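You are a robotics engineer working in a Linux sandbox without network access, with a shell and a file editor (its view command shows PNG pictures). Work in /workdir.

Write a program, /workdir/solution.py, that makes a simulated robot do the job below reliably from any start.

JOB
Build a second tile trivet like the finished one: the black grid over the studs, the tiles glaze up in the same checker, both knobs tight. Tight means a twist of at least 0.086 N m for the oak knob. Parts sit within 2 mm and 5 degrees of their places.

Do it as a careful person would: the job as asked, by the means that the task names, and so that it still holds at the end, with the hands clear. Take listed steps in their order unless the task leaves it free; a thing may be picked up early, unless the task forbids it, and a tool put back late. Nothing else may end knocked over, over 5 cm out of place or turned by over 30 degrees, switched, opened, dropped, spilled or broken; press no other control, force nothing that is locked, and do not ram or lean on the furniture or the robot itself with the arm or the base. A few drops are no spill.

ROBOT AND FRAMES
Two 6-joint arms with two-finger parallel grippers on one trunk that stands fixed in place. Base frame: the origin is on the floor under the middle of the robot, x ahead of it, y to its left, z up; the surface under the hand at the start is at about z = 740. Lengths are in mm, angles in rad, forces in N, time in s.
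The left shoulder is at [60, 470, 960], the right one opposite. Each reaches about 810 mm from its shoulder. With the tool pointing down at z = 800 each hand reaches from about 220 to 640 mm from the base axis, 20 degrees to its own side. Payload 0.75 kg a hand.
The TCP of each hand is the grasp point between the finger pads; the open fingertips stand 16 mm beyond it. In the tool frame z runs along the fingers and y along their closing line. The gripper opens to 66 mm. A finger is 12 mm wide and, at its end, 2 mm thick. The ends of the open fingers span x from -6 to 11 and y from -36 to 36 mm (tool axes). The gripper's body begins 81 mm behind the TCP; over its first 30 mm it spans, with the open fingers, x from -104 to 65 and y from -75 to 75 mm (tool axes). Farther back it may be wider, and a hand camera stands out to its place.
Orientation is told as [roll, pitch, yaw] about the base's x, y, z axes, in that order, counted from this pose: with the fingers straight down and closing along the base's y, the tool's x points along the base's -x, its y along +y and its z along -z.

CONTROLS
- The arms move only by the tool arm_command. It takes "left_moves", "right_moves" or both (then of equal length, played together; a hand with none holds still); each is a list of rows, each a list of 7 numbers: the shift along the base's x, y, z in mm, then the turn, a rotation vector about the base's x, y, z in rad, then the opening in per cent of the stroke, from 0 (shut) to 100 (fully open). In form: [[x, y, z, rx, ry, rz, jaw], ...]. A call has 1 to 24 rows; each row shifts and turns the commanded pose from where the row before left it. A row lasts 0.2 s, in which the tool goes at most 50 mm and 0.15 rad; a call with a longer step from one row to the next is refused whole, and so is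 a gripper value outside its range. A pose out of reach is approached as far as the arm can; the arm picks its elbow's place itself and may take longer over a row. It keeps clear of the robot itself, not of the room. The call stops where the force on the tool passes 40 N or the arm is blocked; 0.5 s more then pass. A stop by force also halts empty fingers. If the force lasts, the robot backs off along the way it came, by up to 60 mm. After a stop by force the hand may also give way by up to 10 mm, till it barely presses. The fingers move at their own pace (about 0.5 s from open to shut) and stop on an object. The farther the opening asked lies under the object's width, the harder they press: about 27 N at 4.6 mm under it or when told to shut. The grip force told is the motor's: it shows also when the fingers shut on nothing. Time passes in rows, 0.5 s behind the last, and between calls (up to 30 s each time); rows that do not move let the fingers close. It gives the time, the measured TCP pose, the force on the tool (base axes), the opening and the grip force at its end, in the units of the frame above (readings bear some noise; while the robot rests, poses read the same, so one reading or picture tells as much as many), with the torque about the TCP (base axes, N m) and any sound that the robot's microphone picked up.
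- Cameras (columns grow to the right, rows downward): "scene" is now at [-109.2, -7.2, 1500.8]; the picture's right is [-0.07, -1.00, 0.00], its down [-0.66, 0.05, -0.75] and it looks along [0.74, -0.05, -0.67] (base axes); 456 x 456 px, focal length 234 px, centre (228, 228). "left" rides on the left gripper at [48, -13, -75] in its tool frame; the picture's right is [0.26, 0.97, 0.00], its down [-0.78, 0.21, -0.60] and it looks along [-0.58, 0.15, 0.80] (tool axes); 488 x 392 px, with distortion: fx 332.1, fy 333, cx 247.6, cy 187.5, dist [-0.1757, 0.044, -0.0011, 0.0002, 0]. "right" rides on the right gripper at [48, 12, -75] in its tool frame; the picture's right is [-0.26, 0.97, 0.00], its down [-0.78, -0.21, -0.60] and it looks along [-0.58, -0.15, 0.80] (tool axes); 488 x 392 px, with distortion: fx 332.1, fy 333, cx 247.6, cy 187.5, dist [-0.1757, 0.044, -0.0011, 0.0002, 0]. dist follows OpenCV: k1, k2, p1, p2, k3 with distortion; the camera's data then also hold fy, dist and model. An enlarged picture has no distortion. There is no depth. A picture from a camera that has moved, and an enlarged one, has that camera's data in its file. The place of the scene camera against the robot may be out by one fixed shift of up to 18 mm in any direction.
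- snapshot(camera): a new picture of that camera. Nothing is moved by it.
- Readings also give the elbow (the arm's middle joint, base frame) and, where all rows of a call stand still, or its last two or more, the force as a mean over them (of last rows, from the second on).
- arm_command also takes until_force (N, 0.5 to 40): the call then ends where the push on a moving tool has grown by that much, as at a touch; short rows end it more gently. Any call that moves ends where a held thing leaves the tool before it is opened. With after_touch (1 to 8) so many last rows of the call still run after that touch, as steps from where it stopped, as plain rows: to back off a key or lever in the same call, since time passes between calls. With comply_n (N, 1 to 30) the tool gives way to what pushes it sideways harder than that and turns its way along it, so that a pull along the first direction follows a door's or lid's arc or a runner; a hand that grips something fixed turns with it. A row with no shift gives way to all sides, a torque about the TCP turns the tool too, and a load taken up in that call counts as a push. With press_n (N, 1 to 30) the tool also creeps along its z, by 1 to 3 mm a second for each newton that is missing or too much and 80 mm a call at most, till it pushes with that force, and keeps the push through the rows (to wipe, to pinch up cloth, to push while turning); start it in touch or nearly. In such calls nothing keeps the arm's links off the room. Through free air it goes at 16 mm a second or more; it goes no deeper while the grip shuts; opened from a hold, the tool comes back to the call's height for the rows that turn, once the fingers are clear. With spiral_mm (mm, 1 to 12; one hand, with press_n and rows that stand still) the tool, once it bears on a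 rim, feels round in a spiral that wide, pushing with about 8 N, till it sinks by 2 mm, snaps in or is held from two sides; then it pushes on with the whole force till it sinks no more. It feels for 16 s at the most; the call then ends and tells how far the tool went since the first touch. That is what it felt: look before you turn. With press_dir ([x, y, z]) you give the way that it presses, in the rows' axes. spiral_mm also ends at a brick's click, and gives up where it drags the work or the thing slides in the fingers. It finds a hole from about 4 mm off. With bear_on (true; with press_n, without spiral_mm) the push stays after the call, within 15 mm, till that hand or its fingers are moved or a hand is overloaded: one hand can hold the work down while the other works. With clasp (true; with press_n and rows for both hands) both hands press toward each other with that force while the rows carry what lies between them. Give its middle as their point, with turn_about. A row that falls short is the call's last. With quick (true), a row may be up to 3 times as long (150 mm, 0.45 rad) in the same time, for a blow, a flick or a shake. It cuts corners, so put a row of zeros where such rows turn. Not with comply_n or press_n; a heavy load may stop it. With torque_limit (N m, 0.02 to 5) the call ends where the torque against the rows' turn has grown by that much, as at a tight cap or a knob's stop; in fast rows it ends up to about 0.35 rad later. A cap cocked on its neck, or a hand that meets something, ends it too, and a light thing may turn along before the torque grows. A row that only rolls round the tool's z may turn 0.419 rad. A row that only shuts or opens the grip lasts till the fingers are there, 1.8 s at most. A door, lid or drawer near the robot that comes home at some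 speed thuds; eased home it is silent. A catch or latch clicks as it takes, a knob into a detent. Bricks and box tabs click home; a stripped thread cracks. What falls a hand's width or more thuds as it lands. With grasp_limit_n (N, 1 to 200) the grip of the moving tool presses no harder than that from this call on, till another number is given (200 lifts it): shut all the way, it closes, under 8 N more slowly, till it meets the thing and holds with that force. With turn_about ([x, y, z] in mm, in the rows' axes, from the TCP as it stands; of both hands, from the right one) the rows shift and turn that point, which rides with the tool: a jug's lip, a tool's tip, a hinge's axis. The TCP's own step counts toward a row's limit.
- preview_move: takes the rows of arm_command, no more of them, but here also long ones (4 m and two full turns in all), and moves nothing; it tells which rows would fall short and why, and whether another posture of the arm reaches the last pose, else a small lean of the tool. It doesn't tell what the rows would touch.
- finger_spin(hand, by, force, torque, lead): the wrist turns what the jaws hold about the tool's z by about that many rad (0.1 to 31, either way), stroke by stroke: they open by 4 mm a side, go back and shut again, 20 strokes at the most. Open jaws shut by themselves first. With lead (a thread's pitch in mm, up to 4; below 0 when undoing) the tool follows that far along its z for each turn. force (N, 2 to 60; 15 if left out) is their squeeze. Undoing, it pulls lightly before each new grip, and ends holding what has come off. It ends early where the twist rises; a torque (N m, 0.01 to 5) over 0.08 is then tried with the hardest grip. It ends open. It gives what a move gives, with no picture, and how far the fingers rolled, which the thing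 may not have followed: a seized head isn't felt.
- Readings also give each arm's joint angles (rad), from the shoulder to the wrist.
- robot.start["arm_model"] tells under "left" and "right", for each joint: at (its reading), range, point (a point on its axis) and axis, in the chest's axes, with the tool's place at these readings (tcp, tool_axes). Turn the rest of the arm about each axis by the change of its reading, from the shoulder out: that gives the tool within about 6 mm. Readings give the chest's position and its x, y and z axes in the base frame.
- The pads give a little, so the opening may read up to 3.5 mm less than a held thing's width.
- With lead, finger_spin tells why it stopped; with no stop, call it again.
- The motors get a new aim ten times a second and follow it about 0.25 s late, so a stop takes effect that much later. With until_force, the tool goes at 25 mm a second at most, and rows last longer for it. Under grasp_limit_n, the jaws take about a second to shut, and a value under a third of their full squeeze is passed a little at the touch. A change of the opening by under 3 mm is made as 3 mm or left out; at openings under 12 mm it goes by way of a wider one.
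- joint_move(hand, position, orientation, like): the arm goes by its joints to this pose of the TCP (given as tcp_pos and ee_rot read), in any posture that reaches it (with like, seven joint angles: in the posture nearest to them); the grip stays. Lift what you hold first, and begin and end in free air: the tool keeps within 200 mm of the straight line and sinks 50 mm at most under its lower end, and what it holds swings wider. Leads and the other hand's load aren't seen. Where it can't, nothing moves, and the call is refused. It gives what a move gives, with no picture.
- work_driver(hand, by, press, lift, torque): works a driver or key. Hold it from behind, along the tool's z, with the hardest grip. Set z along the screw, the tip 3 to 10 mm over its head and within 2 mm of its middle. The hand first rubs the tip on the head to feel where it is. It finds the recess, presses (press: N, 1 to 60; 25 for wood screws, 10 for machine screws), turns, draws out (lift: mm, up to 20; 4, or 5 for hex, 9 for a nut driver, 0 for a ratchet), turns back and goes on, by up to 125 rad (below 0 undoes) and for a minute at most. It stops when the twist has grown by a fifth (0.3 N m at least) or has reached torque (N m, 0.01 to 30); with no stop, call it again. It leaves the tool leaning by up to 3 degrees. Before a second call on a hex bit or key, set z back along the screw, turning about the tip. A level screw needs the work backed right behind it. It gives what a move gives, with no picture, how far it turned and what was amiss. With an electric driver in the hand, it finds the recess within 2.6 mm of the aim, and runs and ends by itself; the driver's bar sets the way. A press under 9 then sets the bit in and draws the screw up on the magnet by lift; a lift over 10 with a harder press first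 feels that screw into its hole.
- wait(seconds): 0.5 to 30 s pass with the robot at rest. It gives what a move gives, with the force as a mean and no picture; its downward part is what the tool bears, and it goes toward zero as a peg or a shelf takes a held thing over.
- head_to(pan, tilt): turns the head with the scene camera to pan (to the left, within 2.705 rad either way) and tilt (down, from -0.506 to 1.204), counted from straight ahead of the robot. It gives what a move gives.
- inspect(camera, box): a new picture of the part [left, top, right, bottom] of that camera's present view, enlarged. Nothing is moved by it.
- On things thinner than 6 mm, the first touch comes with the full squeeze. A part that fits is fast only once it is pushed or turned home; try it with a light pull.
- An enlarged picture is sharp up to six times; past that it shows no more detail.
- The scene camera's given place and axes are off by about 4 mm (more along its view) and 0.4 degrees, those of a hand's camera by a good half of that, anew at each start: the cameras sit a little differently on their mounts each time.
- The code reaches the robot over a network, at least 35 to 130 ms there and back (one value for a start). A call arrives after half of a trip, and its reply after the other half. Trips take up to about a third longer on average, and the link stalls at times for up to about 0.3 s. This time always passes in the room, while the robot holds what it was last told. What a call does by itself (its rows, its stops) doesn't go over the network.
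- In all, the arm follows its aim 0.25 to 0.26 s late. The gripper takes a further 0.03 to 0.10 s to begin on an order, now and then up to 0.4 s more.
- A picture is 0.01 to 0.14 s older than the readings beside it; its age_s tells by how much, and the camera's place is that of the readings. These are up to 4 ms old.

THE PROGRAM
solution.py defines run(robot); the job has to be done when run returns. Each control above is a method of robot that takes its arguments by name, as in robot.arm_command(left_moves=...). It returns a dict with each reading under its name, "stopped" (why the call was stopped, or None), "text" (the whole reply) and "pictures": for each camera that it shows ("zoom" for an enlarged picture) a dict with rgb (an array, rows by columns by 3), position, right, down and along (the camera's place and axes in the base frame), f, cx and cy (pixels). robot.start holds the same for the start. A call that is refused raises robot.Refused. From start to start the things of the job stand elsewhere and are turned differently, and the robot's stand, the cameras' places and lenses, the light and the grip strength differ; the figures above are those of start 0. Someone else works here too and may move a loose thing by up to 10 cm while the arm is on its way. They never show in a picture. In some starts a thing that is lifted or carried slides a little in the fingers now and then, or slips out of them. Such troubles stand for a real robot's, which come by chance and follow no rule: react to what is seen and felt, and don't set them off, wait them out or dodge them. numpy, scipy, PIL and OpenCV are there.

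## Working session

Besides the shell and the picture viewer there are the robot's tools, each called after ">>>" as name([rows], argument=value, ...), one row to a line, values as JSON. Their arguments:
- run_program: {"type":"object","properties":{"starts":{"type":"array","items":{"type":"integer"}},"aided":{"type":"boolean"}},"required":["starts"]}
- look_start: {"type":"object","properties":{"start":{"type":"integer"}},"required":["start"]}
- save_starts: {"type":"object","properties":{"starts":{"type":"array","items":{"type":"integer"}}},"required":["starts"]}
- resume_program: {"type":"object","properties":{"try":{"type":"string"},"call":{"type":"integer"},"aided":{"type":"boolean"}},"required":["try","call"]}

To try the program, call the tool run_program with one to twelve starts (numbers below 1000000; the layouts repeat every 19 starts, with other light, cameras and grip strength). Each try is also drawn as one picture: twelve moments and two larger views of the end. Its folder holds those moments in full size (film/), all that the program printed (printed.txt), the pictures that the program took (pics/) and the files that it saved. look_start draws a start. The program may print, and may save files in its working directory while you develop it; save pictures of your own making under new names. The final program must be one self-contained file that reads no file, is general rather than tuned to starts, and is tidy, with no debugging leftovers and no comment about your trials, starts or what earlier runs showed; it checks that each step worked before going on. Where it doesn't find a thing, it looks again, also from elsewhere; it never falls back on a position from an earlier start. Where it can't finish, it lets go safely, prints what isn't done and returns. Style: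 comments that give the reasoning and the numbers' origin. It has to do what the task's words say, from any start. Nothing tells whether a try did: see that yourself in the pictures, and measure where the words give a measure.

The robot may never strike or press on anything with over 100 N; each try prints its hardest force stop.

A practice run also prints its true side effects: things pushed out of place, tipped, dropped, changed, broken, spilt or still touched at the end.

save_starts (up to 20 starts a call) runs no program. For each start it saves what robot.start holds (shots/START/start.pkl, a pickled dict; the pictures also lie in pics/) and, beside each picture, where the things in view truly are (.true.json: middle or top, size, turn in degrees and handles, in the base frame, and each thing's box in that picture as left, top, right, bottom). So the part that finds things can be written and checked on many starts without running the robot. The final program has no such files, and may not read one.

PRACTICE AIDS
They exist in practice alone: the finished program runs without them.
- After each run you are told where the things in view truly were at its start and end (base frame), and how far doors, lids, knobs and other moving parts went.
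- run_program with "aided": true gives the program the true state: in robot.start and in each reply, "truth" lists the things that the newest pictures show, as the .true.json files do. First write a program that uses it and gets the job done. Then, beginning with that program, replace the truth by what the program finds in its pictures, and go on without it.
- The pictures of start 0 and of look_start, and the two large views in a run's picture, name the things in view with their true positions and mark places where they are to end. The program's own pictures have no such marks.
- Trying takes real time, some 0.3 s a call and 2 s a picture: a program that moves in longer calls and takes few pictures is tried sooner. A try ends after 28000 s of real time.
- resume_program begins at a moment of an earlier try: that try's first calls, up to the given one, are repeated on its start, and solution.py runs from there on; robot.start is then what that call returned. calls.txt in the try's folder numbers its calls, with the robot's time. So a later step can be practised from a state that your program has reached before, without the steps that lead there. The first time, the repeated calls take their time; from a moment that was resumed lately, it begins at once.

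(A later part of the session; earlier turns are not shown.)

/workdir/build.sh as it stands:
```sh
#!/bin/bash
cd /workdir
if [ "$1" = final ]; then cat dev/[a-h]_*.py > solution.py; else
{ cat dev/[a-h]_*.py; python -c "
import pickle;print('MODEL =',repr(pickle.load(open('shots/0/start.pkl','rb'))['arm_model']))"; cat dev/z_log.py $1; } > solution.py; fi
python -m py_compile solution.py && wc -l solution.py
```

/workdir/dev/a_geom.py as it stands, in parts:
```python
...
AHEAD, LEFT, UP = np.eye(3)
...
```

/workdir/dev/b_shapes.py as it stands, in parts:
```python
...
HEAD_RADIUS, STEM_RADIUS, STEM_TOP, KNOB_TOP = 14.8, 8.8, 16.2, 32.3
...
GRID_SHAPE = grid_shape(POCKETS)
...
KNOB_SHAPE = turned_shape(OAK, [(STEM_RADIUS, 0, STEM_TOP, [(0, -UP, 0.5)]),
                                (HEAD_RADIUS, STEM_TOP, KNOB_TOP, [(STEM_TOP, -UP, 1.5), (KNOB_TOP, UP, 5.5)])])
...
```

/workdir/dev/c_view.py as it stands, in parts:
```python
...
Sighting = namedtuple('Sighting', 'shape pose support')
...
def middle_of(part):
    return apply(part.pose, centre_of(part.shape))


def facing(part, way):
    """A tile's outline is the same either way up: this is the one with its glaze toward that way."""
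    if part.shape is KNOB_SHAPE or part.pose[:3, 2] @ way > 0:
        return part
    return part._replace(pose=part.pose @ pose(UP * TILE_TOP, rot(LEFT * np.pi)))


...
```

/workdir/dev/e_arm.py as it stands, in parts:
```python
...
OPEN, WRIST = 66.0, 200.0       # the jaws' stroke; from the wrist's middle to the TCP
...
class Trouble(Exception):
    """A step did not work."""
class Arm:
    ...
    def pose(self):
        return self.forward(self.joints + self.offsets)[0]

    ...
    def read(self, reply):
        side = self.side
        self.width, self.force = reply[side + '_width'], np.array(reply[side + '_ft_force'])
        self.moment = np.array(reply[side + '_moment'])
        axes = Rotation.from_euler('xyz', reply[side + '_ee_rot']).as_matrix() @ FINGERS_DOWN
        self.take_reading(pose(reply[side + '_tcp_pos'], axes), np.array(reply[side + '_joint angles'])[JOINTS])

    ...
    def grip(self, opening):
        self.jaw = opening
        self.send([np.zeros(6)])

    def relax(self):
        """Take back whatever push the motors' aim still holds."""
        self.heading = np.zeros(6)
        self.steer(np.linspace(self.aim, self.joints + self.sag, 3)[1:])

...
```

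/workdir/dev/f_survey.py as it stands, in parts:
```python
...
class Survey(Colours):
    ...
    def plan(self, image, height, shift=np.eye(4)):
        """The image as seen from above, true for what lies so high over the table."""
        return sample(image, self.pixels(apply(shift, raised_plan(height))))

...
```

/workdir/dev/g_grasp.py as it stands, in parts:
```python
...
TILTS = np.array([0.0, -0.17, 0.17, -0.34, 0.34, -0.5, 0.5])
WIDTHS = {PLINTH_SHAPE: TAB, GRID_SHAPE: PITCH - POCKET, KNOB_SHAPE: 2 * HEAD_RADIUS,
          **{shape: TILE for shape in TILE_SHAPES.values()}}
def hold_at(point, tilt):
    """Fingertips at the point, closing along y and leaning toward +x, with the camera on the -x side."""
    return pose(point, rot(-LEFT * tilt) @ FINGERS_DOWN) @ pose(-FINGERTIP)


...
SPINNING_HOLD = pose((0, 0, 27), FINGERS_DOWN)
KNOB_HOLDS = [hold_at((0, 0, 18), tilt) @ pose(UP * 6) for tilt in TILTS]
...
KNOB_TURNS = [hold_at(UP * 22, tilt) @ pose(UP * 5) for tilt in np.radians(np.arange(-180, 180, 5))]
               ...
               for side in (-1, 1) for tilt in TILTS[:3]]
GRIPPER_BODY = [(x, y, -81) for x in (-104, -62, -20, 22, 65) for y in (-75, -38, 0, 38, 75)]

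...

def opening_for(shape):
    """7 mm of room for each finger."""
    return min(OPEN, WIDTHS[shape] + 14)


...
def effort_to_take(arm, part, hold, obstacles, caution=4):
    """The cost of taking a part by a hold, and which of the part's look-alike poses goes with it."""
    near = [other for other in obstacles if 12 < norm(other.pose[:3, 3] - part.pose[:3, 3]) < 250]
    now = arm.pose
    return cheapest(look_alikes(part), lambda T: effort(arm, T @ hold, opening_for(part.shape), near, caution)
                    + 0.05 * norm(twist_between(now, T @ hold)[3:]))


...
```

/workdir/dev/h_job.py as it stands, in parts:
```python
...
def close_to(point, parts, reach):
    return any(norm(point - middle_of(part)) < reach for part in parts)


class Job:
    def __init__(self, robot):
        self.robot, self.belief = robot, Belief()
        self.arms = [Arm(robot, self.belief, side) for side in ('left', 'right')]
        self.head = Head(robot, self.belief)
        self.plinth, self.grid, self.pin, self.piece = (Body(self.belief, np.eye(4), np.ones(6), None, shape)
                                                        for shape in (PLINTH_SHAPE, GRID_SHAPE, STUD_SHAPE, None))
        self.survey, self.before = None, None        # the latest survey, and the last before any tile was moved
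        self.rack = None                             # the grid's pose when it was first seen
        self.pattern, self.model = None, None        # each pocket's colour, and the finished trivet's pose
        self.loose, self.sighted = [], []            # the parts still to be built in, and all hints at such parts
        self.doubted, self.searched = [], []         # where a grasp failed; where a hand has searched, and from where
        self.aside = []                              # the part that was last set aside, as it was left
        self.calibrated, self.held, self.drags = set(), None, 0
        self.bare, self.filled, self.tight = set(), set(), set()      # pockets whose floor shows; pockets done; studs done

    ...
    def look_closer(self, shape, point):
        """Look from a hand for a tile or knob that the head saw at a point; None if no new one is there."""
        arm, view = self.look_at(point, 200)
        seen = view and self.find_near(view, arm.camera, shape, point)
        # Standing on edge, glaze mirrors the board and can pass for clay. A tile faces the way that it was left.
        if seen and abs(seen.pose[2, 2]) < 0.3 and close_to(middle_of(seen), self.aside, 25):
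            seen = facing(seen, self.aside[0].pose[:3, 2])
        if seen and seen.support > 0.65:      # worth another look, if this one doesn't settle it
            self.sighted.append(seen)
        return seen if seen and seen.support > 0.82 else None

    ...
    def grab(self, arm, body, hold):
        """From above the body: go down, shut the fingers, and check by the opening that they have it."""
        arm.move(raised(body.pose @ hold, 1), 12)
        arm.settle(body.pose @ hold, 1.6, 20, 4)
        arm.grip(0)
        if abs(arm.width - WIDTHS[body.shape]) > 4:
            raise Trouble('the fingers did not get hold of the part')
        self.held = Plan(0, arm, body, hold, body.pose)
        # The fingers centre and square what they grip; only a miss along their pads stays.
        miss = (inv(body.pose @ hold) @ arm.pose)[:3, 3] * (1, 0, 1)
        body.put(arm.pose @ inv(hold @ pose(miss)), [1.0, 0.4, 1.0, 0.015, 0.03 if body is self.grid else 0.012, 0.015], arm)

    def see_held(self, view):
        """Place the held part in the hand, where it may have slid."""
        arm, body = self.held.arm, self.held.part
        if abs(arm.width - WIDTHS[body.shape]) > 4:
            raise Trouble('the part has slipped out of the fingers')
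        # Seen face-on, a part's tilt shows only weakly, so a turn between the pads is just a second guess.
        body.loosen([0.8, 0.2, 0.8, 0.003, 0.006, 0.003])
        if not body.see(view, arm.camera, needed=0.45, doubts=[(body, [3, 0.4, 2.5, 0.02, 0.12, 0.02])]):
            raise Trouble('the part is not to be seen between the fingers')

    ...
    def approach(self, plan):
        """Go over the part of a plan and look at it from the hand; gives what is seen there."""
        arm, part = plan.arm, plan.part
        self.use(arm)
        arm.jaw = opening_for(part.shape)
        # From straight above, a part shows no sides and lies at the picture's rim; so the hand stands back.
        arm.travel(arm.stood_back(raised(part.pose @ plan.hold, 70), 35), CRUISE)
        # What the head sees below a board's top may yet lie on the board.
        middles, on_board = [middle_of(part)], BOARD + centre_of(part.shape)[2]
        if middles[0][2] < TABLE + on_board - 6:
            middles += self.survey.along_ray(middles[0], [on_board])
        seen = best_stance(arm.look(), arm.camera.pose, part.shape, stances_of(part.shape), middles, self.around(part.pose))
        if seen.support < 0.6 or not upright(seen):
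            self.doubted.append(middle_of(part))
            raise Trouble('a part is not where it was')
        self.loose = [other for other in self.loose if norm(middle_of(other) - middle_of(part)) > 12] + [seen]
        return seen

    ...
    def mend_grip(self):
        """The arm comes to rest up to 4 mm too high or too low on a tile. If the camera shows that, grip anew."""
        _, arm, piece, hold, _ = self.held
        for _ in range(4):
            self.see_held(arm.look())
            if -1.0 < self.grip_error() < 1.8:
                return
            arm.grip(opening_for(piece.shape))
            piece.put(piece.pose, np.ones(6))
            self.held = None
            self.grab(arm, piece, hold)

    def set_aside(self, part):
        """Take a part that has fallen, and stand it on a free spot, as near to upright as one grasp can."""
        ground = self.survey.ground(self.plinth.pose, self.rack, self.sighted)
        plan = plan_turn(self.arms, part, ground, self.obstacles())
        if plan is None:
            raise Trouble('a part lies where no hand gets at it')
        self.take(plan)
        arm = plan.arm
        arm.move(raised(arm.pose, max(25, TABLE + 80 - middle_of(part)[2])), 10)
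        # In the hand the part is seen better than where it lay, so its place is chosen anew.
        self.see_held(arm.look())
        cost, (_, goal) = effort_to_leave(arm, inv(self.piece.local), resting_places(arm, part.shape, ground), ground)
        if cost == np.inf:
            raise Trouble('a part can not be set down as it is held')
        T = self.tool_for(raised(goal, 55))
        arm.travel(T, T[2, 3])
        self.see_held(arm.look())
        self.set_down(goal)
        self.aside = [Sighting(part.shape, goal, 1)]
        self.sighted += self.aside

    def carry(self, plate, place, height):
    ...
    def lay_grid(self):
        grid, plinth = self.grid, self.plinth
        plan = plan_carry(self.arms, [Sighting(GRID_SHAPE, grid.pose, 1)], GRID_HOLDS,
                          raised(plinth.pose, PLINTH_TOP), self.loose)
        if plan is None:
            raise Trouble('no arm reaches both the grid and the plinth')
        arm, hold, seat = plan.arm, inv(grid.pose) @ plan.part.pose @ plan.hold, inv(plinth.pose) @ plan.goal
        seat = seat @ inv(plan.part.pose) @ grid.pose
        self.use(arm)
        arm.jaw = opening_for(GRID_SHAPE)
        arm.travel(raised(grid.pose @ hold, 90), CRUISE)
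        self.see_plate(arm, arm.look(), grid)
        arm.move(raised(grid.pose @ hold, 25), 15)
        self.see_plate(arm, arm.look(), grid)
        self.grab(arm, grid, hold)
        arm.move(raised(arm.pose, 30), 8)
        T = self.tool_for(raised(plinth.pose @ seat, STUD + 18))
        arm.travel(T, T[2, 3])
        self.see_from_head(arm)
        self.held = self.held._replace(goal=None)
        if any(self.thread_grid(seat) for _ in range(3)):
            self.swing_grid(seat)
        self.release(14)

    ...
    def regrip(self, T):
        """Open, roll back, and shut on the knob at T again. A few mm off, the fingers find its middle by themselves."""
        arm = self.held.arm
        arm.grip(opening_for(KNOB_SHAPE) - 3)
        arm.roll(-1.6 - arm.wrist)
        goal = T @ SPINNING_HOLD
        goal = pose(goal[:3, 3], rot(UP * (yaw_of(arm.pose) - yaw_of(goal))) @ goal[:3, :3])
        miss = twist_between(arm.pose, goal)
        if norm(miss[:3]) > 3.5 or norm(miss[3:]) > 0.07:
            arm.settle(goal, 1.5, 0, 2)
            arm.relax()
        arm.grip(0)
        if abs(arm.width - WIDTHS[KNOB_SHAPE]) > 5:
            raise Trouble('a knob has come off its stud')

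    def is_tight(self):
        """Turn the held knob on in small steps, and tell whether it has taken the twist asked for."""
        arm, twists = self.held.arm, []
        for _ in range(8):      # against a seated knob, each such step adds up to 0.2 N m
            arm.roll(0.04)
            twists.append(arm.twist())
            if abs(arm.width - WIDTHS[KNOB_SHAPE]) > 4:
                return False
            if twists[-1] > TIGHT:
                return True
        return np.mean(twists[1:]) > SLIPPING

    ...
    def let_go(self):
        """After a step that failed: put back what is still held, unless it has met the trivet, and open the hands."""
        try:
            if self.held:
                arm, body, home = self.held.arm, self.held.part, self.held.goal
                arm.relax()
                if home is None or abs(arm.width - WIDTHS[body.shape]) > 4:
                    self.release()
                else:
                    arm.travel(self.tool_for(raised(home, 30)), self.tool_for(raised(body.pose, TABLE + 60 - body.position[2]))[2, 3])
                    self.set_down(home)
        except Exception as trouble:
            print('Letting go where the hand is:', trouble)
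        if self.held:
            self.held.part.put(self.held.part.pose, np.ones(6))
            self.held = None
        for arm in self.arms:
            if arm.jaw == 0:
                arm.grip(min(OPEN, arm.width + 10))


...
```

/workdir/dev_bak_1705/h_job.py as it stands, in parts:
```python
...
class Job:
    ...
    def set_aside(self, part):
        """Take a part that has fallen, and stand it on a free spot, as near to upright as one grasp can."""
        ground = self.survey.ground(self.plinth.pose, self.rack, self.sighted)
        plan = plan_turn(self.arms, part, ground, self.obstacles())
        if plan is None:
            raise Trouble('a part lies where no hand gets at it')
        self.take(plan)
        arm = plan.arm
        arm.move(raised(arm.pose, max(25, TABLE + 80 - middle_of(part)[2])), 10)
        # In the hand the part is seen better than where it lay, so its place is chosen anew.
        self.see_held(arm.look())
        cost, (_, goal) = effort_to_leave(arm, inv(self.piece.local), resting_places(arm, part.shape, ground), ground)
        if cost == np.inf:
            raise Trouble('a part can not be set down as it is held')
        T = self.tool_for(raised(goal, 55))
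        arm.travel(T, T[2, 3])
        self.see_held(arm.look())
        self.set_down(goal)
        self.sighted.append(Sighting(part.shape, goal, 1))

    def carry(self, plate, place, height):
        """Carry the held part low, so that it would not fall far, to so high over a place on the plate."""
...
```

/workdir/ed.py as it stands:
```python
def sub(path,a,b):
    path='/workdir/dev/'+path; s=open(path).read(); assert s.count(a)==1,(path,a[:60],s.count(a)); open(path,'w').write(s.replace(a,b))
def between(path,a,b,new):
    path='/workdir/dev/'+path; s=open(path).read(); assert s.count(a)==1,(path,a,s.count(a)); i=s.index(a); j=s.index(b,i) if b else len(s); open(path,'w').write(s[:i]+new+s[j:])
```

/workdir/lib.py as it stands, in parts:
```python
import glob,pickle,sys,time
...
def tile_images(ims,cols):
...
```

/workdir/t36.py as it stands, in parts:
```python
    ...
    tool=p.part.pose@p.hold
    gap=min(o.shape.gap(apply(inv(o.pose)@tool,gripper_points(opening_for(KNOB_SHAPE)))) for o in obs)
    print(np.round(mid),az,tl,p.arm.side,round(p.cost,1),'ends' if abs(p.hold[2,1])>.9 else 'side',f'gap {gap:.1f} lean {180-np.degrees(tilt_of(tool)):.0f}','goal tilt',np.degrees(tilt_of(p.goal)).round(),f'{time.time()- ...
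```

```bash
cd /workdir; cat > /tmp/e.py <<'EOF'
import sys; sys.path.insert(0,'/workdir')
from ed import *
sub('h_job.py','''        self.aside = []                              # the part that was last set aside, as it was left
''','''        self.on_edge = []                            # the tile that was last stood on edge, as it was left
''')
sub('h_job.py','''        if seen and abs(seen.pose[2, 2]) < 0.3 and close_to(middle_of(seen), self.aside, 25):
            seen = facing(seen, self.aside[0].pose[:3, 2])
''','''        for left in self.on_edge:
            if seen and close_to(middle_of(seen), [left], 25) and abs(seen.pose[:3, 2] @ left.pose[:3, 2]) > 0.7:
                seen = facing(seen, left.pose[:3, 2])
''')
sub('h_job.py','''        self.aside = [Sighting(part.shape, goal, 1)]
        self.sighted += self.aside
''','''        self.sighted.append(Sighting(part.shape, goal, 1))
        self.on_edge = self.sighted[-1:] if abs(goal[2, 2]) < 0.3 else []
''')
sub('g_grasp.py','''GRIPPER_BODY = [''','''# Upside down in a corner of the trivet, it can only be lifted out by the end of its stem.
KNOB_TURNS += [hold_at(UP * 7, np.pi + tilt) for tilt in TILTS[:3]]
GRIPPER_BODY = [''')
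sub('g_grasp.py','''def opening_for(shape):
    """7 mm of room for each finger."""
    return min(OPEN, WIDTHS[shape] + 14)
''','''def width_of(shape, hold):
    """A part's width between the fingers."""
    return 2 * STEM_RADIUS if shape is KNOB_SHAPE and hold[2, 3] < 0 else WIDTHS[shape]


def opening_for(shape, hold):
    """7 mm of room for each finger."""
    return min(OPEN, width_of(shape, hold) + 14)
''')
sub('g_grasp.py','opening_for(part.shape), near','opening_for(part.shape, hold), near')
sub('h_job.py','''        if abs(arm.width - WIDTHS[body.shape]) > 4:
            raise Trouble('the fingers did not''','''        if not arm.holds(width_of(body.shape, hold)):
            raise Trouble('the fingers did not''')
sub('h_job.py','''        arm, body = self.held.arm, self.held.part
        if abs(arm.width - WIDTHS[body.shape]) > 4:
''','''        _, arm, body, hold, _ = self.held
        if not arm.holds(width_of(body.shape, hold)):
''')
sub('h_job.py','''        arm, body = self.held.arm, self.held.part
        arm.grip(min(OPEN, WIDTHS[body.shape] + room))''','''        _, arm, body, hold, _ = self.held
        arm.grip(min(OPEN, width_of(body.shape, hold) + room))''')
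s=open('/workdir/dev/h_job.py').read()
assert s.count('arm.jaw = opening_for(part.shape)')==2
s=s.replace('arm.jaw = opening_for(part.shape)','arm.jaw = opening_for(part.shape, plan.hold)')
open('/workdir/dev/h_job.py','w').write(s)
sub('h_job.py','opening_for(piece.shape)','opening_for(piece.shape, hold)')
sub('h_job.py','opening_for(GRID_SHAPE)','opening_for(GRID_SHAPE, hold)')
sub('h_job.py','opening_for(KNOB_SHAPE) - 3','opening_for(KNOB_SHAPE, SPINNING_HOLD) - 3')
sub('h_job.py','''            if abs(arm.width - WIDTHS[KNOB_SHAPE]) > 4:
                return False''','''            if not arm.holds(WIDTHS[KNOB_SHAPE]):
                return False''')
sub('h_job.py','''        if abs(arm.width - WIDTHS[KNOB_SHAPE]) > 5:
''','''        if not arm.holds(WIDTHS[KNOB_SHAPE], 5):
''')
sub('h_job.py','''                arm, body, home = self.held.arm, self.held.part, self.held.goal
                arm.relax()
                if home is None or abs(arm.width - WIDTHS[body.shape]) > 4:''','''                _, arm, body, hold, home = self.held
                arm.relax()
                if home is None or not arm.holds(width_of(body.shape, hold)):''')
sub('e_arm.py','''    def relax(self):''','''    def holds(self, width, within=4.0):
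        """Whether the jaws read about a part's width; their pads give by up to 3.5 mm."""
        return abs(self.width - width) <= within

    def relax(self):''')
EOF
python /tmp/e.py; sed -i 's/opening_for(KNOB_SHAPE)/opening_for(KNOB_SHAPE,p.hold)/' t36.py; OMP_NUM_THREADS=1 python t36.py 412.1 -0.3 -92.6 2>&1 | tail -14; python - <<'EOF'
exec(open('/workdir/lib.py').read())
print([round(h[2,3],1) for h in KNOB_TURNS[::6]], min(h[2,3] for h in KNOB_TURNS[:-3]), [h[2,3] for h in KNOB_TURNS[-3:]], [h[2,3] for h in KNOB_HOLDS])
EOF
```

```text
[ 368. -101.] -90 170 right 18.9 side gap 2.5 lean 5 goal tilt 180.0 3s
[376. 102.] 0 170 left 16.2 side gap 4.5 lean 10 goal tilt 180.0 3s
[376. 102.] 90 71 left 24.1 side gap -1.2 lean 43 goal tilt 6.0 2s
[376. 102.] 0 71 left 25.4 side gap -8.3 lean 26 goal tilt 6.0 2s
[376. 102.] 45 71 left 21.9 side gap -1.9 lean 31 goal tilt 6.0 2s
[376. 102.] 135 71 left 18.6 side gap -2.0 lean 31 goal tilt 6.0 2s
[310.   4.] 0 71 left 9.0 side gap 2.9 lean 29 goal tilt 96.0 2s
[310.   4.] 90 71 right 7.1 ends gap 4.0 lean 21 goal tilt 96.0 2s
[310.   4.] 0 170 right 16.1 side gap 7.2 lean 55 goal tilt 96.0 3s
[ 450 -300] 30 71 right 1.7 side gap 71.9 lean 26 goal tilt 6.0 3s
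[ 450 -300] 30 170 right 8.5 side gap 72.6 lean 30 goal tilt 96.0 3s
[np.float64(11.0), np.float64(10.7), np.float64(13.4), np.float64(18.4), np.float64(24.4), np.float64(29.7), np.float64(33.0), np.float64(33.3), np.float64(30.6), np.float64(25.6), np.float64(19.6), np.float64(14.3), np.float64(16.2), np.float64(-9.0)] 10.432108655382603 [np.float64(-9.0), np.float64(-8.160299813911788), np.float64(-9.378412727194156)] [np.float64(28.0), np.float64(27.24679121245442), np.float64(28.464904125736794), np.float64(26.226993123576534), np.float64(28.628100186990395), np.float64(25.049893679928594), np.float64(28.501757557878857)]
```

```bash
cd /workdir; sed -n 545,563p runs/044_start72/log.txt | cut -c1-140; echo; sed -n 262,270p runs/044_start58/log.txt | cut -c1-140; sed -n '560,572p' runs/044_start72/calls.txt | cut -c1-100; sed -n '288,297p' runs/044_start58/calls.txt | cut -c1-100; echo "LOG['most'] = 260" > dev/x_short.py; ./build.sh dev/x_short.py; python -c "import solution"
```

```text
 557  1055 screw_knob 
 557  1055   gather 2
 557  1055   gather: k[ 539 -457  757]t0 k[ 439 -472  754]t0
 557  1055   put_on [Sighting(sh
 558  1080     travel: right miss[-0.8  1.6  0.2] [ 0.3 -0.  -0.1] F[1. 0. 4.]
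 559  1080     stance knob 1.00 off[ 1. -3. -3.] [ 435.2 -471.2  740.1] yaw0.0 tilt0.0 TRUE z756 t0
 561  1085     see knob 0.84 d0.5/0.3 [ 434.7 -471.4  739.9] yaw0.3 tilt0.1
 561  1085     grab right knob tilt-10 q[ 0.01  0.5   1.82 -0.01  0.99 -0.05]
 562  1087       settle: True miss[1.  0.3 1.9] [0.2 0.  0.1] F[ 4. -2.  4.]
 563  1088       grip: 0 -> 28.4
 566  1099     travel: right miss[-1.  -0.3  0.2] [-0.3 -0.2  0. ] F[-10. -10.   1.]
 567  1100     INJECT knob [408.8 -68.1 813.1] yaw-54.2 tilt17.3
 568  1102     grip: 44 -> 44.6
 570  1104     grip: 0 -> 0.0
 570  1104     TROUBLE injected drop
 571  1106 release at [409.  -68.7 838.1] yaw-54.5 tilt17.6
 572  1107   grip: 38 -> 38.0
 573  1108 take_stock 
 582  1110   see grid 0.98 d0.0/0.0 [412.1  -0.4 759.9] yaw-92.6 tilt0.2

 286   485   travel: left miss[ 0.1 -1.8  6.2] [-0.5 -0.3 -0.2] F[-12.   8.   0.]
 287   486   INJECT cream [492.5  84.9 803.5] yaw92.7 tilt27.5
 288   488   grip: 55 -> 55.0
 290   490   grip: 0 -> 0.0
 290   490   TROUBLE injected drop
 291   491 release at [495.4  85.9 829.4] yaw93.9 tilt27.8
 292   492   grip: 48 -> 47.6
 293   493 take_stock 
 302   496   see grid 1.00 d1.1/0.2 [409.6  -7.4 760. ] yaw91.6 tilt0.2
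560 1085.1 s arm_command
561 1085.2 s snapshot
562 1086.7 s arm_command
563 1088.3 s arm_command
564 1090.0 s arm_command
565 1095.4 s arm_command
566 1098.9 s arm_command
567 1100.5 s arm_command
568 1101.6 s arm_command
569 1102.8 s arm_command
570 1104.5 s arm_command
571 1105.5 s arm_command
572 1106.6 s arm_command
288 487.5 s arm_command
289 488.6 s arm_command
290 489.8 s arm_command
291 490.7 s arm_command
292 491.7 s arm_command
293 493.2 s arm_command
294 495.7 s joint_move
295 495.7 s inspect
296 495.8 s inspect
297 495.8 s inspect
2334 solution.py
```

>>> resume_program(try="044_start58", call=294, aided=true)

```text
start 58: the program ran to its end; ended at 1286 s after 264 calls; force stops 0; side effects: none; picture: runs/045_start58/film.png
truly, at the start (base frame, mm): bare oak plinth middle [480.0, 20.0, 758.0], turned -98.0 degrees; black tile grid middle [476.0, -300.0, 764.0], turned -89.0 degrees; green tile middle [426.0, 379.0, 756.0], turned -94.0 degrees; cream tile middle [426.0, 231.0, 756.0], turned -89.0 degrees; green tile middle [426.0, 305.0, 756.0], turned -87.0 degrees; cream tile middle [500.0, 231.0, 756.0], turned -86.0 degrees; green tile middle [500.0, 379.0, 756.0], turned -91.0 degrees; cream tile middle [500.0, 305.0, 756.0], turned -93.0 degrees; green tile middle [589.0, 306.0, 756.0], turned -7.0 degrees; cream tile middle [574.0, 231.0, 756.0], turned -92.0 degrees; green tile middle [574.0, 379.0, 756.0], turned -88.0 degrees; oak knob middle [405.0, -433.0, 765.0], turned -89.0 degrees; oak knob middle [340.0, -455.0, 756.0], turned 175.0 degrees; tile board middle [500.0, 305.0, 744.0], turned -90.0 degrees; grid board middle [476.0, -300.0, 750.0], turned -89.0 degrees
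truly, at the end (base frame, mm): bare oak plinth middle [414.0, -9.0, 758.0], turned -89.0 degrees; black tile grid middle [414.0, -9.0, 762.0], turned 92.0 degrees; green tile middle [469.0, 49.0, 766.0], turned -88.0 degrees; cream tile middle [413.0, 47.0, 766.0], turned 92.0 degrees; green tile middle [359.0, -67.0, 766.0], turned -89.0 degrees; cream tile middle [549.0, 121.0, 747.0], turned -11.0 degrees; green tile middle [357.0, 45.0, 766.0], turned 92.0 degrees; cream tile middle [358.0, -11.0, 766.0], turned 2.0 degrees; green tile middle [472.0, -63.0, 766.0], turned 92.0 degrees; cream tile middle [470.0, -7.0, 766.0], turned -88.0 degrees; green tile middle [414.0, -9.0, 766.0], turned -88.0 degrees; oak knob middle [405.0, -433.0, 765.0], turned -89.0 degrees; oak knob middle [340.0, -455.0, 756.0], turned 175.0 degrees; grid board middle [476.0, -300.0, 750.0], turned -89.0 degrees; tile board middle [500.0, 305.0, 744.0], turned -90.0 degrees
Starting over from a new look: a part is not where it was
Starting over from a new look: no tile for a free pocket is in view and in reach
Starting over from a new look: no tile for a free pocket is in view and in reach
Starting over from a new look: no tile for a free pocket is in view and in reach
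Starting over from a new look: no tile for a free pocket is in view and in reach
Starting over from a new look: no tile for a free pocket is in view and in reach
 261  1285   CAPPED
 261  1285 cpu 388
```

>>> resume_program(try="044_start72", call=574, aided=true)

```text
start 72: the program ran to its end; ended at 1653 s after 264 calls; force stops 0; side effects: trivet knob0 is still touched; picture: runs/046_start72/film.png
truly, at the start (base frame, mm): bare oak plinth middle [472.0, 25.0, 758.0], turned 0.0 degrees; black tile grid middle [483.0, -294.0, 764.0], turned -102.0 degrees; green tile middle [426.0, 329.0, 756.0], turned -94.0 degrees; cream tile middle [426.0, 181.0, 756.0], turned -89.0 degrees; green tile middle [426.0, 255.0, 756.0], turned -87.0 degrees; cream tile middle [500.0, 181.0, 756.0], turned -86.0 degrees; green tile middle [500.0, 329.0, 756.0], turned -91.0 degrees; cream tile middle [500.0, 255.0, 756.0], turned -93.0 degrees; green tile middle [574.0, 255.0, 756.0], turned -90.0 degrees; cream tile middle [574.0, 181.0, 756.0], turned -92.0 degrees; green tile middle [589.0, 325.0, 756.0], turned 38.0 degrees; oak knob middle [369.0, -524.0, 756.0], turned 155.0 degrees; oak knob middle [526.0, -439.0, 765.0], turned -102.0 degrees; grid board middle [483.0, -294.0, 750.0], turned -102.0 degrees; tile board middle [500.0, 255.0, 744.0], turned -90.0 degrees
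truly, at the end (base frame, mm): bare oak plinth middle [406.0, 5.0, 758.0], turned -92.0 degrees; black tile grid middle [406.0, 5.0, 762.0], turned 88.0 degrees; green tile middle [464.0, 59.0, 766.0], turned -2.0 degrees; cream tile middle [408.0, 61.0, 766.0], turned -2.0 degrees; green tile middle [352.0, 63.0, 766.0], turned 87.0 degrees; cream tile middle [463.0, 3.0, 766.0], turned -92.0 degrees; green tile middle [407.0, 5.0, 766.0], turned -92.0 degrees; cream tile middle [351.0, 7.0, 766.0], turned -92.0 degrees; green tile middle [460.0, -53.0, 766.0], turned -3.0 degrees; cream tile middle [405.0, -51.0, 766.0], turned 178.0 degrees; green tile middle [348.0, -49.0, 766.0], turned -2.0 degrees; oak knob middle [351.0, 6.0, 790.0], turned -62.0 degrees; oak knob middle [402.0, -102.0, 781.0], turned 104.0 degrees; tile board middle [500.0, 255.0, 744.0], turned -90.0 degrees; grid board middle [511.0, -298.0, 750.0], turned -112.0 degrees; finished tile trivet middle [780.0, 41.0, 769.0], turned -112.0 degrees
 261  1653         CAPPED
 261  1653 cpu 99
```

```bash
cd /workdir; grep -n "turn cost\|TROUBLE\|grab\|grip:\|set_aside\|tighten\|put_on" runs/046_start72/log.txt | cut -c1-170 | head -50; grep -c . runs/045_start58/log.txt; grep -n "gather\|stance" runs/045_start58/log.txt | cut -c1-150 | tail -20
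```

```text
24:  17  1146   set_aside Sighting(sha
25:  17  1146     turn cost 20.8 right lean -1>10 [ 370.1 -101.8  774.1] yaw-124.2 tilt169.0 -> [ 356.  -170.   772.3] yaw135.0 tilt180.0 3s
28:  20  1157     grab right knob tilt0 q[ 0.89  0.65  1.46 -0.01  1.04 -0.14]
30:  22  1159       grip: 0 -> 15.8
38:  31  1174         grip: 32 -> 32.0
59:  46  1204   set_aside Sighting(sha
60:  46  1204     turn cost 12.0 right lean -29>54 [ 356.6 -170.5  771.5] yaw155.8 tilt178.6 -> [ 460.6 -268.6  767. ] yaw135.0 tilt95.7 3s
63:  50  1220     grab right knob tilt-34 q[0.6  0.7  1.57 0.45 1.19 0.73]
65:  52  1224       grip: 0 -> 28.4
73:  61  1243         grip: 44 -> 43.6
93:  76  1272   set_aside Sighting(sha
94:  76  1272     turn cost 5.5 right lean 48>-34 [ 462.8 -267.3  758.4] yaw133.9 tilt88.2 -> [ 435.1 -473.1  740.9] yaw-45.0 tilt5.7 2s
97:  80  1288     grab right knob tilt53 q[ 0.16  0.94  1.2   0.64  1.57 -2.42]
99:  82  1290       grip: 0 -> 28.4
107:  91  1308         grip: 44 -> 43.6
124: 103  1313   put_on [Sighting(sh
128: 107  1334     grab right knob tilt0 q[ 0.05  0.62  1.55  0.    0.98 -0.01]
130: 109  1337       grip: 0 -> 28.4
143: 123  1356   tighten -107.0
146: 129  1365     grip: 41 -> 40.6
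148: 132  1374     grip: 0 -> 28.4
151: 137  1385     grip: 41 -> 40.3
153: 139  1391     grip: 0 -> 28.4
156: 144  1403     grip: 41 -> 40.3
158: 146  1410     grip: 0 -> 28.4
161: 151  1421     grip: 41 -> 40.3
163: 153  1428     grip: 0 -> 28.4
166: 158  1440     grip: 41 -> 40.3
168: 160  1446     grip: 0 -> 28.4
171: 165  1458     grip: 41 -> 40.3
173: 167  1464     grip: 0 -> 28.4
176: 172  1477     grip: 41 -> 40.3
178: 174  1484     grip: 0 -> 28.4
181: 179  1494     grip: 41 -> 40.3
183: 181  1500     grip: 0 -> 28.4
186: 186  1511     grip: 41 -> 40.3
188: 188  1518     grip: 0 -> 28.4
191: 193  1529     grip: 41 -> 40.3
193: 195  1535     grip: 0 -> 28.4
196: 200  1545     grip: 41 -> 40.3
198: 202  1552     grip: 0 -> 28.4
201: 207  1562     grip: 41 -> 40.3
203: 209  1568     grip: 0 -> 28.4
219: 235  1600     grip: 44 -> 43.6
238: 248  1606   put_on [Sighting(sh
242: 252  1634     grab right knob tilt-10 q[ 0.01  0.5   1.82 -0.    0.98 -0.04]
244: 255  1638       grip: 0 -> 28.4
272
226: 219  1128   stance cream 0.58 off[-5. -0.  1.] [579.9 226.  766.2] yaw-179.4 tilt180.0 TRUE z747 t180
228: 221  1138   stance cream 0.49 off[-10.   2.   1.] [579.5 299.1 765.4] yaw-179.7 tilt180.0 TRUE z747 t180
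229: 221  1138   stance cream 0.50 off[-8. -8. -7.] [581.2 289.1 757.6] yaw-179.4 tilt180.0 TRUE z747 t180
231: 224  1156   stance green 0.06 off[-4. 23. -1.] [639.  614.  761.5] yaw-99.5 tilt130.6 TRUE z769 t0
232: 224  1156   stance green 0.15 off[ 15. -12.  -8.] [656.9 573.6 743.6] yaw37.5 tilt0.0 TRUE z769 t0
234: 226  1171   stance green 0.21 off[ 14. -12.  -5.] [663.  538.3 752.9] yaw-58.3 tilt90.0 TRUE z747 t180
235: 226  1171   stance green 0.08 off[10. -3. -4.] [659.7 540.5 747.1] yaw64.6 tilt0.0 TRUE z747 t180
237: 228  1185   stance green 0.27 off[18. 11.  2.] [710.1 588.3 759.9] yaw79.0 tilt89.9 TRUE z769 t0
238: 228  1185   stance green 0.46 off[ 24. -32. -13.] [710.4 543.8 737.7] yaw47.4 tilt0.0 TRUE z769 t0
239: 228  1185 gather: 
254: 239  1200 gather 1
256: 242  1220   stance cream 0.58 off[ -2. -12. -16.] [582.1 217.  749.3] yaw-179.5 tilt180.0 TRUE z747 t180
257: 242  1220   stance cream 0.56 off[ -3. -17. -14.] [581.1 212.3 750.7] yaw-179.2 tilt180.0 TRUE z747 t180
259: 245  1237   stance cream 0.54 off[ -1. -12. -17.] [583.6 217.8 747.5] yaw-89.7 tilt180.0 TRUE z747 t180
260: 245  1237   stance cream 0.61 off[ -5.  -8. -12.] [579.2 221.7 752.7] yaw-90.1 tilt180.0 TRUE z747 t180
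262: 248  1254   stance cream 0.40 off[-2. -4.  3.] [615.2 534.7 755.8] yaw-25.6 tilt35.5 TRUE z747 t180
263: 248  1254   stance cream 0.38 off[-1. -3. -9.] [620.1 534.4 742.3] yaw64.2 tilt0.0 TRUE z747 t180
265: 251  1271   stance cream 0.08 off[ 8.  4. -5.] [771.1 668.2 746. ] yaw63.2 tilt0.0 TRUE z747 t180
266: 251  1271   stance cream 0.10 off[  4.  14. -10.] [767.1 679.  740.8] yaw56.3 tilt0.0 TRUE z747 t180
267: 251  1271 gather: 
```

View /workdir/runs/046_start72/film.png

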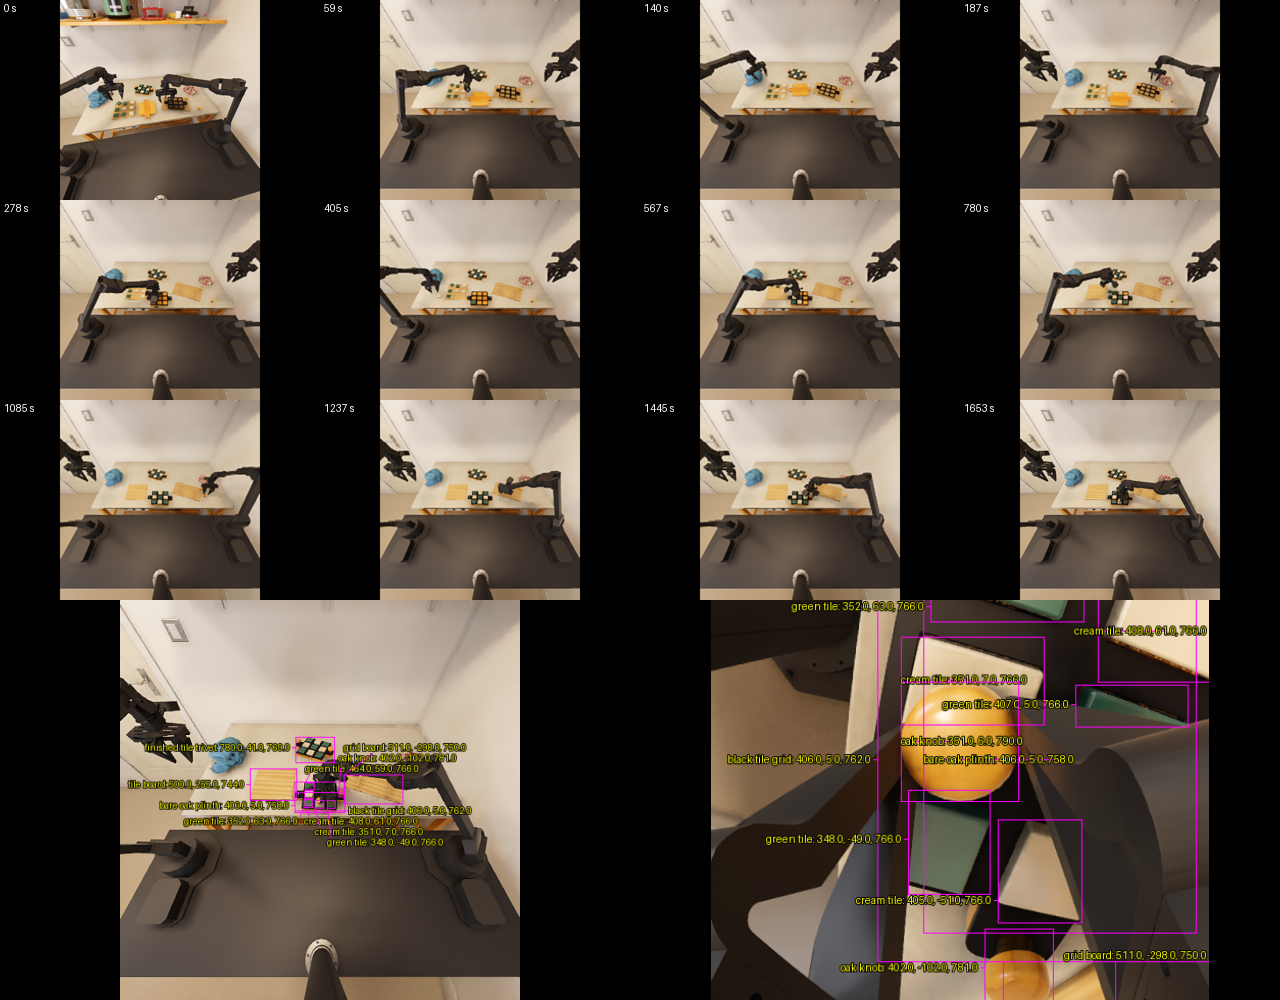

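```bash
cd /workdir; grep -n "take_stock:" runs/044_start72/log.txt | cut -c1-60 | head -12; ls runs/044_start72/pics | head -3; ls runs/044_start72/film; sed -n 470,545p runs/044_start72/log.txt | grep -v "check head" | cut -c1-150
```

```text
5:  12     5 take_stock: edge 314.0 on False filled 0 loose 
23:  36    61 take_stock: edge 312.0 on False filled 0 loose
42:  62   116 take_stock: edge 310.0 on False filled 0 loose
56:  84   166 take_stock: edge 310.0 on False filled 0 loose
83: 121   233 take_stock: edge 308.0 on True filled 0 loose 
147: 180   328 take_stock: edge 306.0 on True filled 1 loose
181: 209   389 take_stock: edge 306.0 on True filled 1 loose
383: 410   754 take_stock: edge 306.0 on True filled 8 loose
445: 473   870 take_stock: edge 306.0 on True filled 9 loose
475: 499   929 take_stock: edge 306.0 on True filled 9 loose
510: 528   992 take_stock: edge 306.0 on True filled 9 loose
544: 557  1055 take_stock: edge 306.0 on True filled 9 loose
000_left.json
000_left.png
000_right.json
00_0s.png
01_92s.png
02_187s.png
03_316s.png
04_505s.png
05_780s.png
06_1085s.png
07_1427s.png
08_1770s.png
09_2189s.png
10_2701s.png
11_3240s.png
 499   929 take_stock: edge 306.0 on True filled 9 loose k[ 540 -457  741]0.94 k[ 448 -146  758]0.93
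 499   929 screw_knob 
 499   929   gather 2
 501   958     travel: right miss[-2.  -0.9 -2.5] [-0.   0.6 -0.4] F[-8. -9.  2.]
 502   958     see grid 1.00 d1.3/0.3 [412.1  -0.4 759.9] yaw-92.6 tilt0.2
 502   958     stance knob 0.95 off[ 14.  -4. -17.] [ 456.1 -149.3  750.7] yaw76.9 tilt79.9 TRUE z754 t70
 502   958   gather: k[ 540 -457  757]t0 k[ 464 -135  754]t80
 502   958   set_aside Sighting(sha
 502   958     FORCED ENDS
 502   958     turn cost 6.4 right lean -0>-0 [ 456.1 -149.3  750.7] yaw61.4 tilt79.9 -> [ 464.  -271.9  767. ] yaw90.0 tilt95.7 1s
 503   967     travel: right miss[-0.8 -2.1 -5.2] [-0.6  0.3  0.1] F[11.  9. -2.]
 505   968     see knob 0.76 d2.3/4.2 [ 457.5 -149.4  749.4] yaw48.6 tilt77.2
 505   968     grab right knob tilt-3 q[ 0.69  0.69  1.46  0.09  0.82 -2.08]
 506   970       settle: True miss[0.1 0.7 2.2] [-0.1 -0.4  0.1] F[4. 1. 4.]
 507   971       grip: 0 -> 32.7
 509   974     see knob 0.82 d1.6/1.7 held [-10.4   3.8  16.6] yaw-90.0 tilt90.9
 511   982     travel: right miss[ 1.2  0.3 -0.1] [ 0.1 -0.2  0.1] F[11.  6. -4.]
 512   982     see knob 0.87 d1.2/0.6 held [-11.7   3.5  16.6] yaw-89.7 tilt90.6
 512   982     set_down [[   0.     
 514   985       settle: True miss[1.2 1.2 0.7] [ 0.2 -0.4 -0.1] F[ 2. -0.  4.]
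 515   986       push: miss[-0.3  0.3  0.1] [-0.  -0.1 -0.1] F[-6. -2.  4.]
 515   986       release at [ 463.7 -271.6  765.1] yaw88.9 tilt95.7
 516   987         grip: 44 -> 43.6
 517   989 take_stock 
 527   992   see grid 1.00 d0.0/0.0 [412.1  -0.4 759.9] yaw-92.6 tilt0.2
 528   992   see grid 1.00 d0.1/0.0 [412.1  -0.4 759.9] yaw-92.6 tilt0.2
 528   992 take_stock: edge 306.0 on True filled 9 loose k[ 539 -457  741]0.94 k[ 471 -275  759]0.93
 528   992 screw_knob 
 528   992   gather 2
 530  1017     travel: right miss[-0.7 -0.9 -0.9] [-0.   0.3 -0.2] F[-8. -4.  3.]
 531  1017     stance knob 0.86 off[-5.  3.  0.] [ 463.9 -272.1  758.4] yaw175.4 tilt90.3 TRUE z764 t98
 531  1017     stance knob 0.53 off[-6. -5. -1.] [ 462.4 -296.   740.7] yaw0.0 tilt0.0 TRUE z764 t98
 531  1017   gather: k[ 539 -457  757]t0 k[ 463 -288  758]t90
 531  1017   set_aside Sighting(sha
 531  1017     turn cost 6.1 right lean 50>-34 [ 463.9 -272.1  758.4] yaw-92.1 tilt90.3 -> [ 436.  -474.4  740.9] yaw90.0 tilt5.7 3s
 533  1030     travel: right miss[-1.2 -1.4 -2.5] [-0.6 -0.2  0.6] F[ 2. -1.  3.]
 535  1032     see knob 0.78 d6.0/4.6 [ 463.8 -273.8  762.4] yaw-7.1 tilt90.4
 535  1032     grab right knob tilt50 q[ 0.06  0.63  1.9   1.17  0.97 -2.41]
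 536  1033       settle: True miss[1.3 0.6 1.6] [-0.2 -0.4 -0.2] F[-8. -1.  4.]
 537  1035       grip: 0 -> 28.1
 539  1037     see knob 0.81 d1.8/0.7 held [10.  -0.1 26.4] yaw-179.1 tilt139.9
 541  1046     travel: right miss[-1.6 -0.3  1.2] [ 0.5 -0.1 -0.9] F[3. 1. 4.]
 542  1046     see knob 0.96 d0.4/0.4 held [10.2  0.  26.7] yaw-179.0 tilt139.6
 542  1046     set_down [[   0.     
 543  1048       settle: True miss[-0.9 -0.9  2.9] [-0.1 -0.  -0. ] F[-7. -3.  4.]
 544  1050       push: miss[-0.2  2.3  1.8] [-0.2 -0.   0.1] F[-11.  -2.  11.]
 544  1050       release at [ 435.8 -472.2  740.6] yaw90.1 tilt5.5
 545  1050         grip: 44 -> 43.6
 546  1052 take_stock 
 556  1055   see grid 1.00 d0.0/0.0 [412.1  -0.4 759.9] yaw-92.6 tilt0.2
 557  1055   see grid 1.00 d0.1/0.0 [412.1  -0.4 759.9] yaw-92.6 tilt0.2
 557  1055 take_stock: edge 306.0 on True filled 9 loose k[ 539 -457  741]0.94 k[ 439 -472  737]0.93
 557  1055 screw_knob 
```

```bash
cd /workdir/runs/044_start72; ls d*.jpg | tr '\n' ' ' | cut -c1-900; python - <<'EOF'
import cv2,glob,numpy as np
fs=[f for f in sorted(glob.glob('d*.jpg')) if cv2.imread(f).shape[1]>1500]
print(fs[:20])
ims=[]
for f in fs[:15]:
    im=cv2.imread(f); h,w=im.shape[:2]
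    c=im[int(h*.25):int(h*.75),int(w*.5):int(w*.85)]
    c=cv2.resize(c,(400,int(400*c.shape[0]/c.shape[1]))); cv2.putText(c,f,(5,20),0,.7,(0,0,255),2)
    for x in range(0,400,50): cv2.line(c,(x,0),(x,c.shape[0]),(255,0,0),1)
    for y in range(0,400,50): cv2.line(c,(0,y),(400,y),(255,0,0),1)
    ims.append(c)
while len(ims)%4: ims.append(0*ims[0])
cv2.imwrite('/workdir/v/b72.png',np.vstack([np.hstack(ims[i:i+4]) for i in range(0,len(ims),4)]))
EOF
```

```text
d0012.jpg d0015.jpg d0017.jpg d0019.jpg d0036.jpg d0038.jpg d0040.jpg d0043.jpg d0062.jpg d0066.jpg d0084.jpg d0087.jpg d0089.jpg d0095.jpg d0096.jpg d0098.jpg d0099.jpg d0121.jpg d0124.jpg d0126.jpg d0129.jpg d0133.jpg d0137.jpg d0141.jpg d0144.jpg d0148.jpg d0151.jpg d0153.jpg d0155.jpg d0159.jpg d0179.jpg d0180.jpg d0183.jpg d0186.jpg d0190.jpg d0193.jpg d0208.jpg d0209.jpg d0211.jpg d0213.jpg d0216.jpg d0220.jpg d0223.jpg d0228.jpg d0231.jpg d0233.jpg d0235.jpg d0239.jpg d0242.jpg d0245.jpg d0250.jpg d0253.jpg d0256.jpg d0258.jpg d0262.jpg d0267.jpg d0270.jpg d0274.jpg d0277.jpg d0281.jpg d0283.jpg d0286.jpg d0290.jpg d0293.jpg d0296.jpg d0300.jpg d0303.jpg d0305.jpg d0307.jpg d0311.jpg d0314.jpg d0317.jpg d0321.jpg d0324.jpg d0327.jpg d0329.jpg d0333.jpg d0336.jpg d0339.jpg d0346.jpg d0349.jpg d0353.jpg d0355.jpg d0361.jpg d0366.jpg d0369.jpg d0373.jpg d0376.jpg d0378.jpg d0380.jpg 
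['d0012.jpg', 'd0036.jpg', 'd0062.jpg', 'd0084.jpg', 'd0121.jpg', 'd0179.jpg', 'd0208.jpg', 'd0409.jpg', 'd0472.jpg', 'd0498.jpg', 'd0527.jpg', 'd0556.jpg', 'd0582.jpg', 'd0602.jpg', 'd0623.jpg', 'd0643.jpg', 'd0663.jpg', 'd0686.jpg', 'd0705.jpg', 'd0739.jpg']
```

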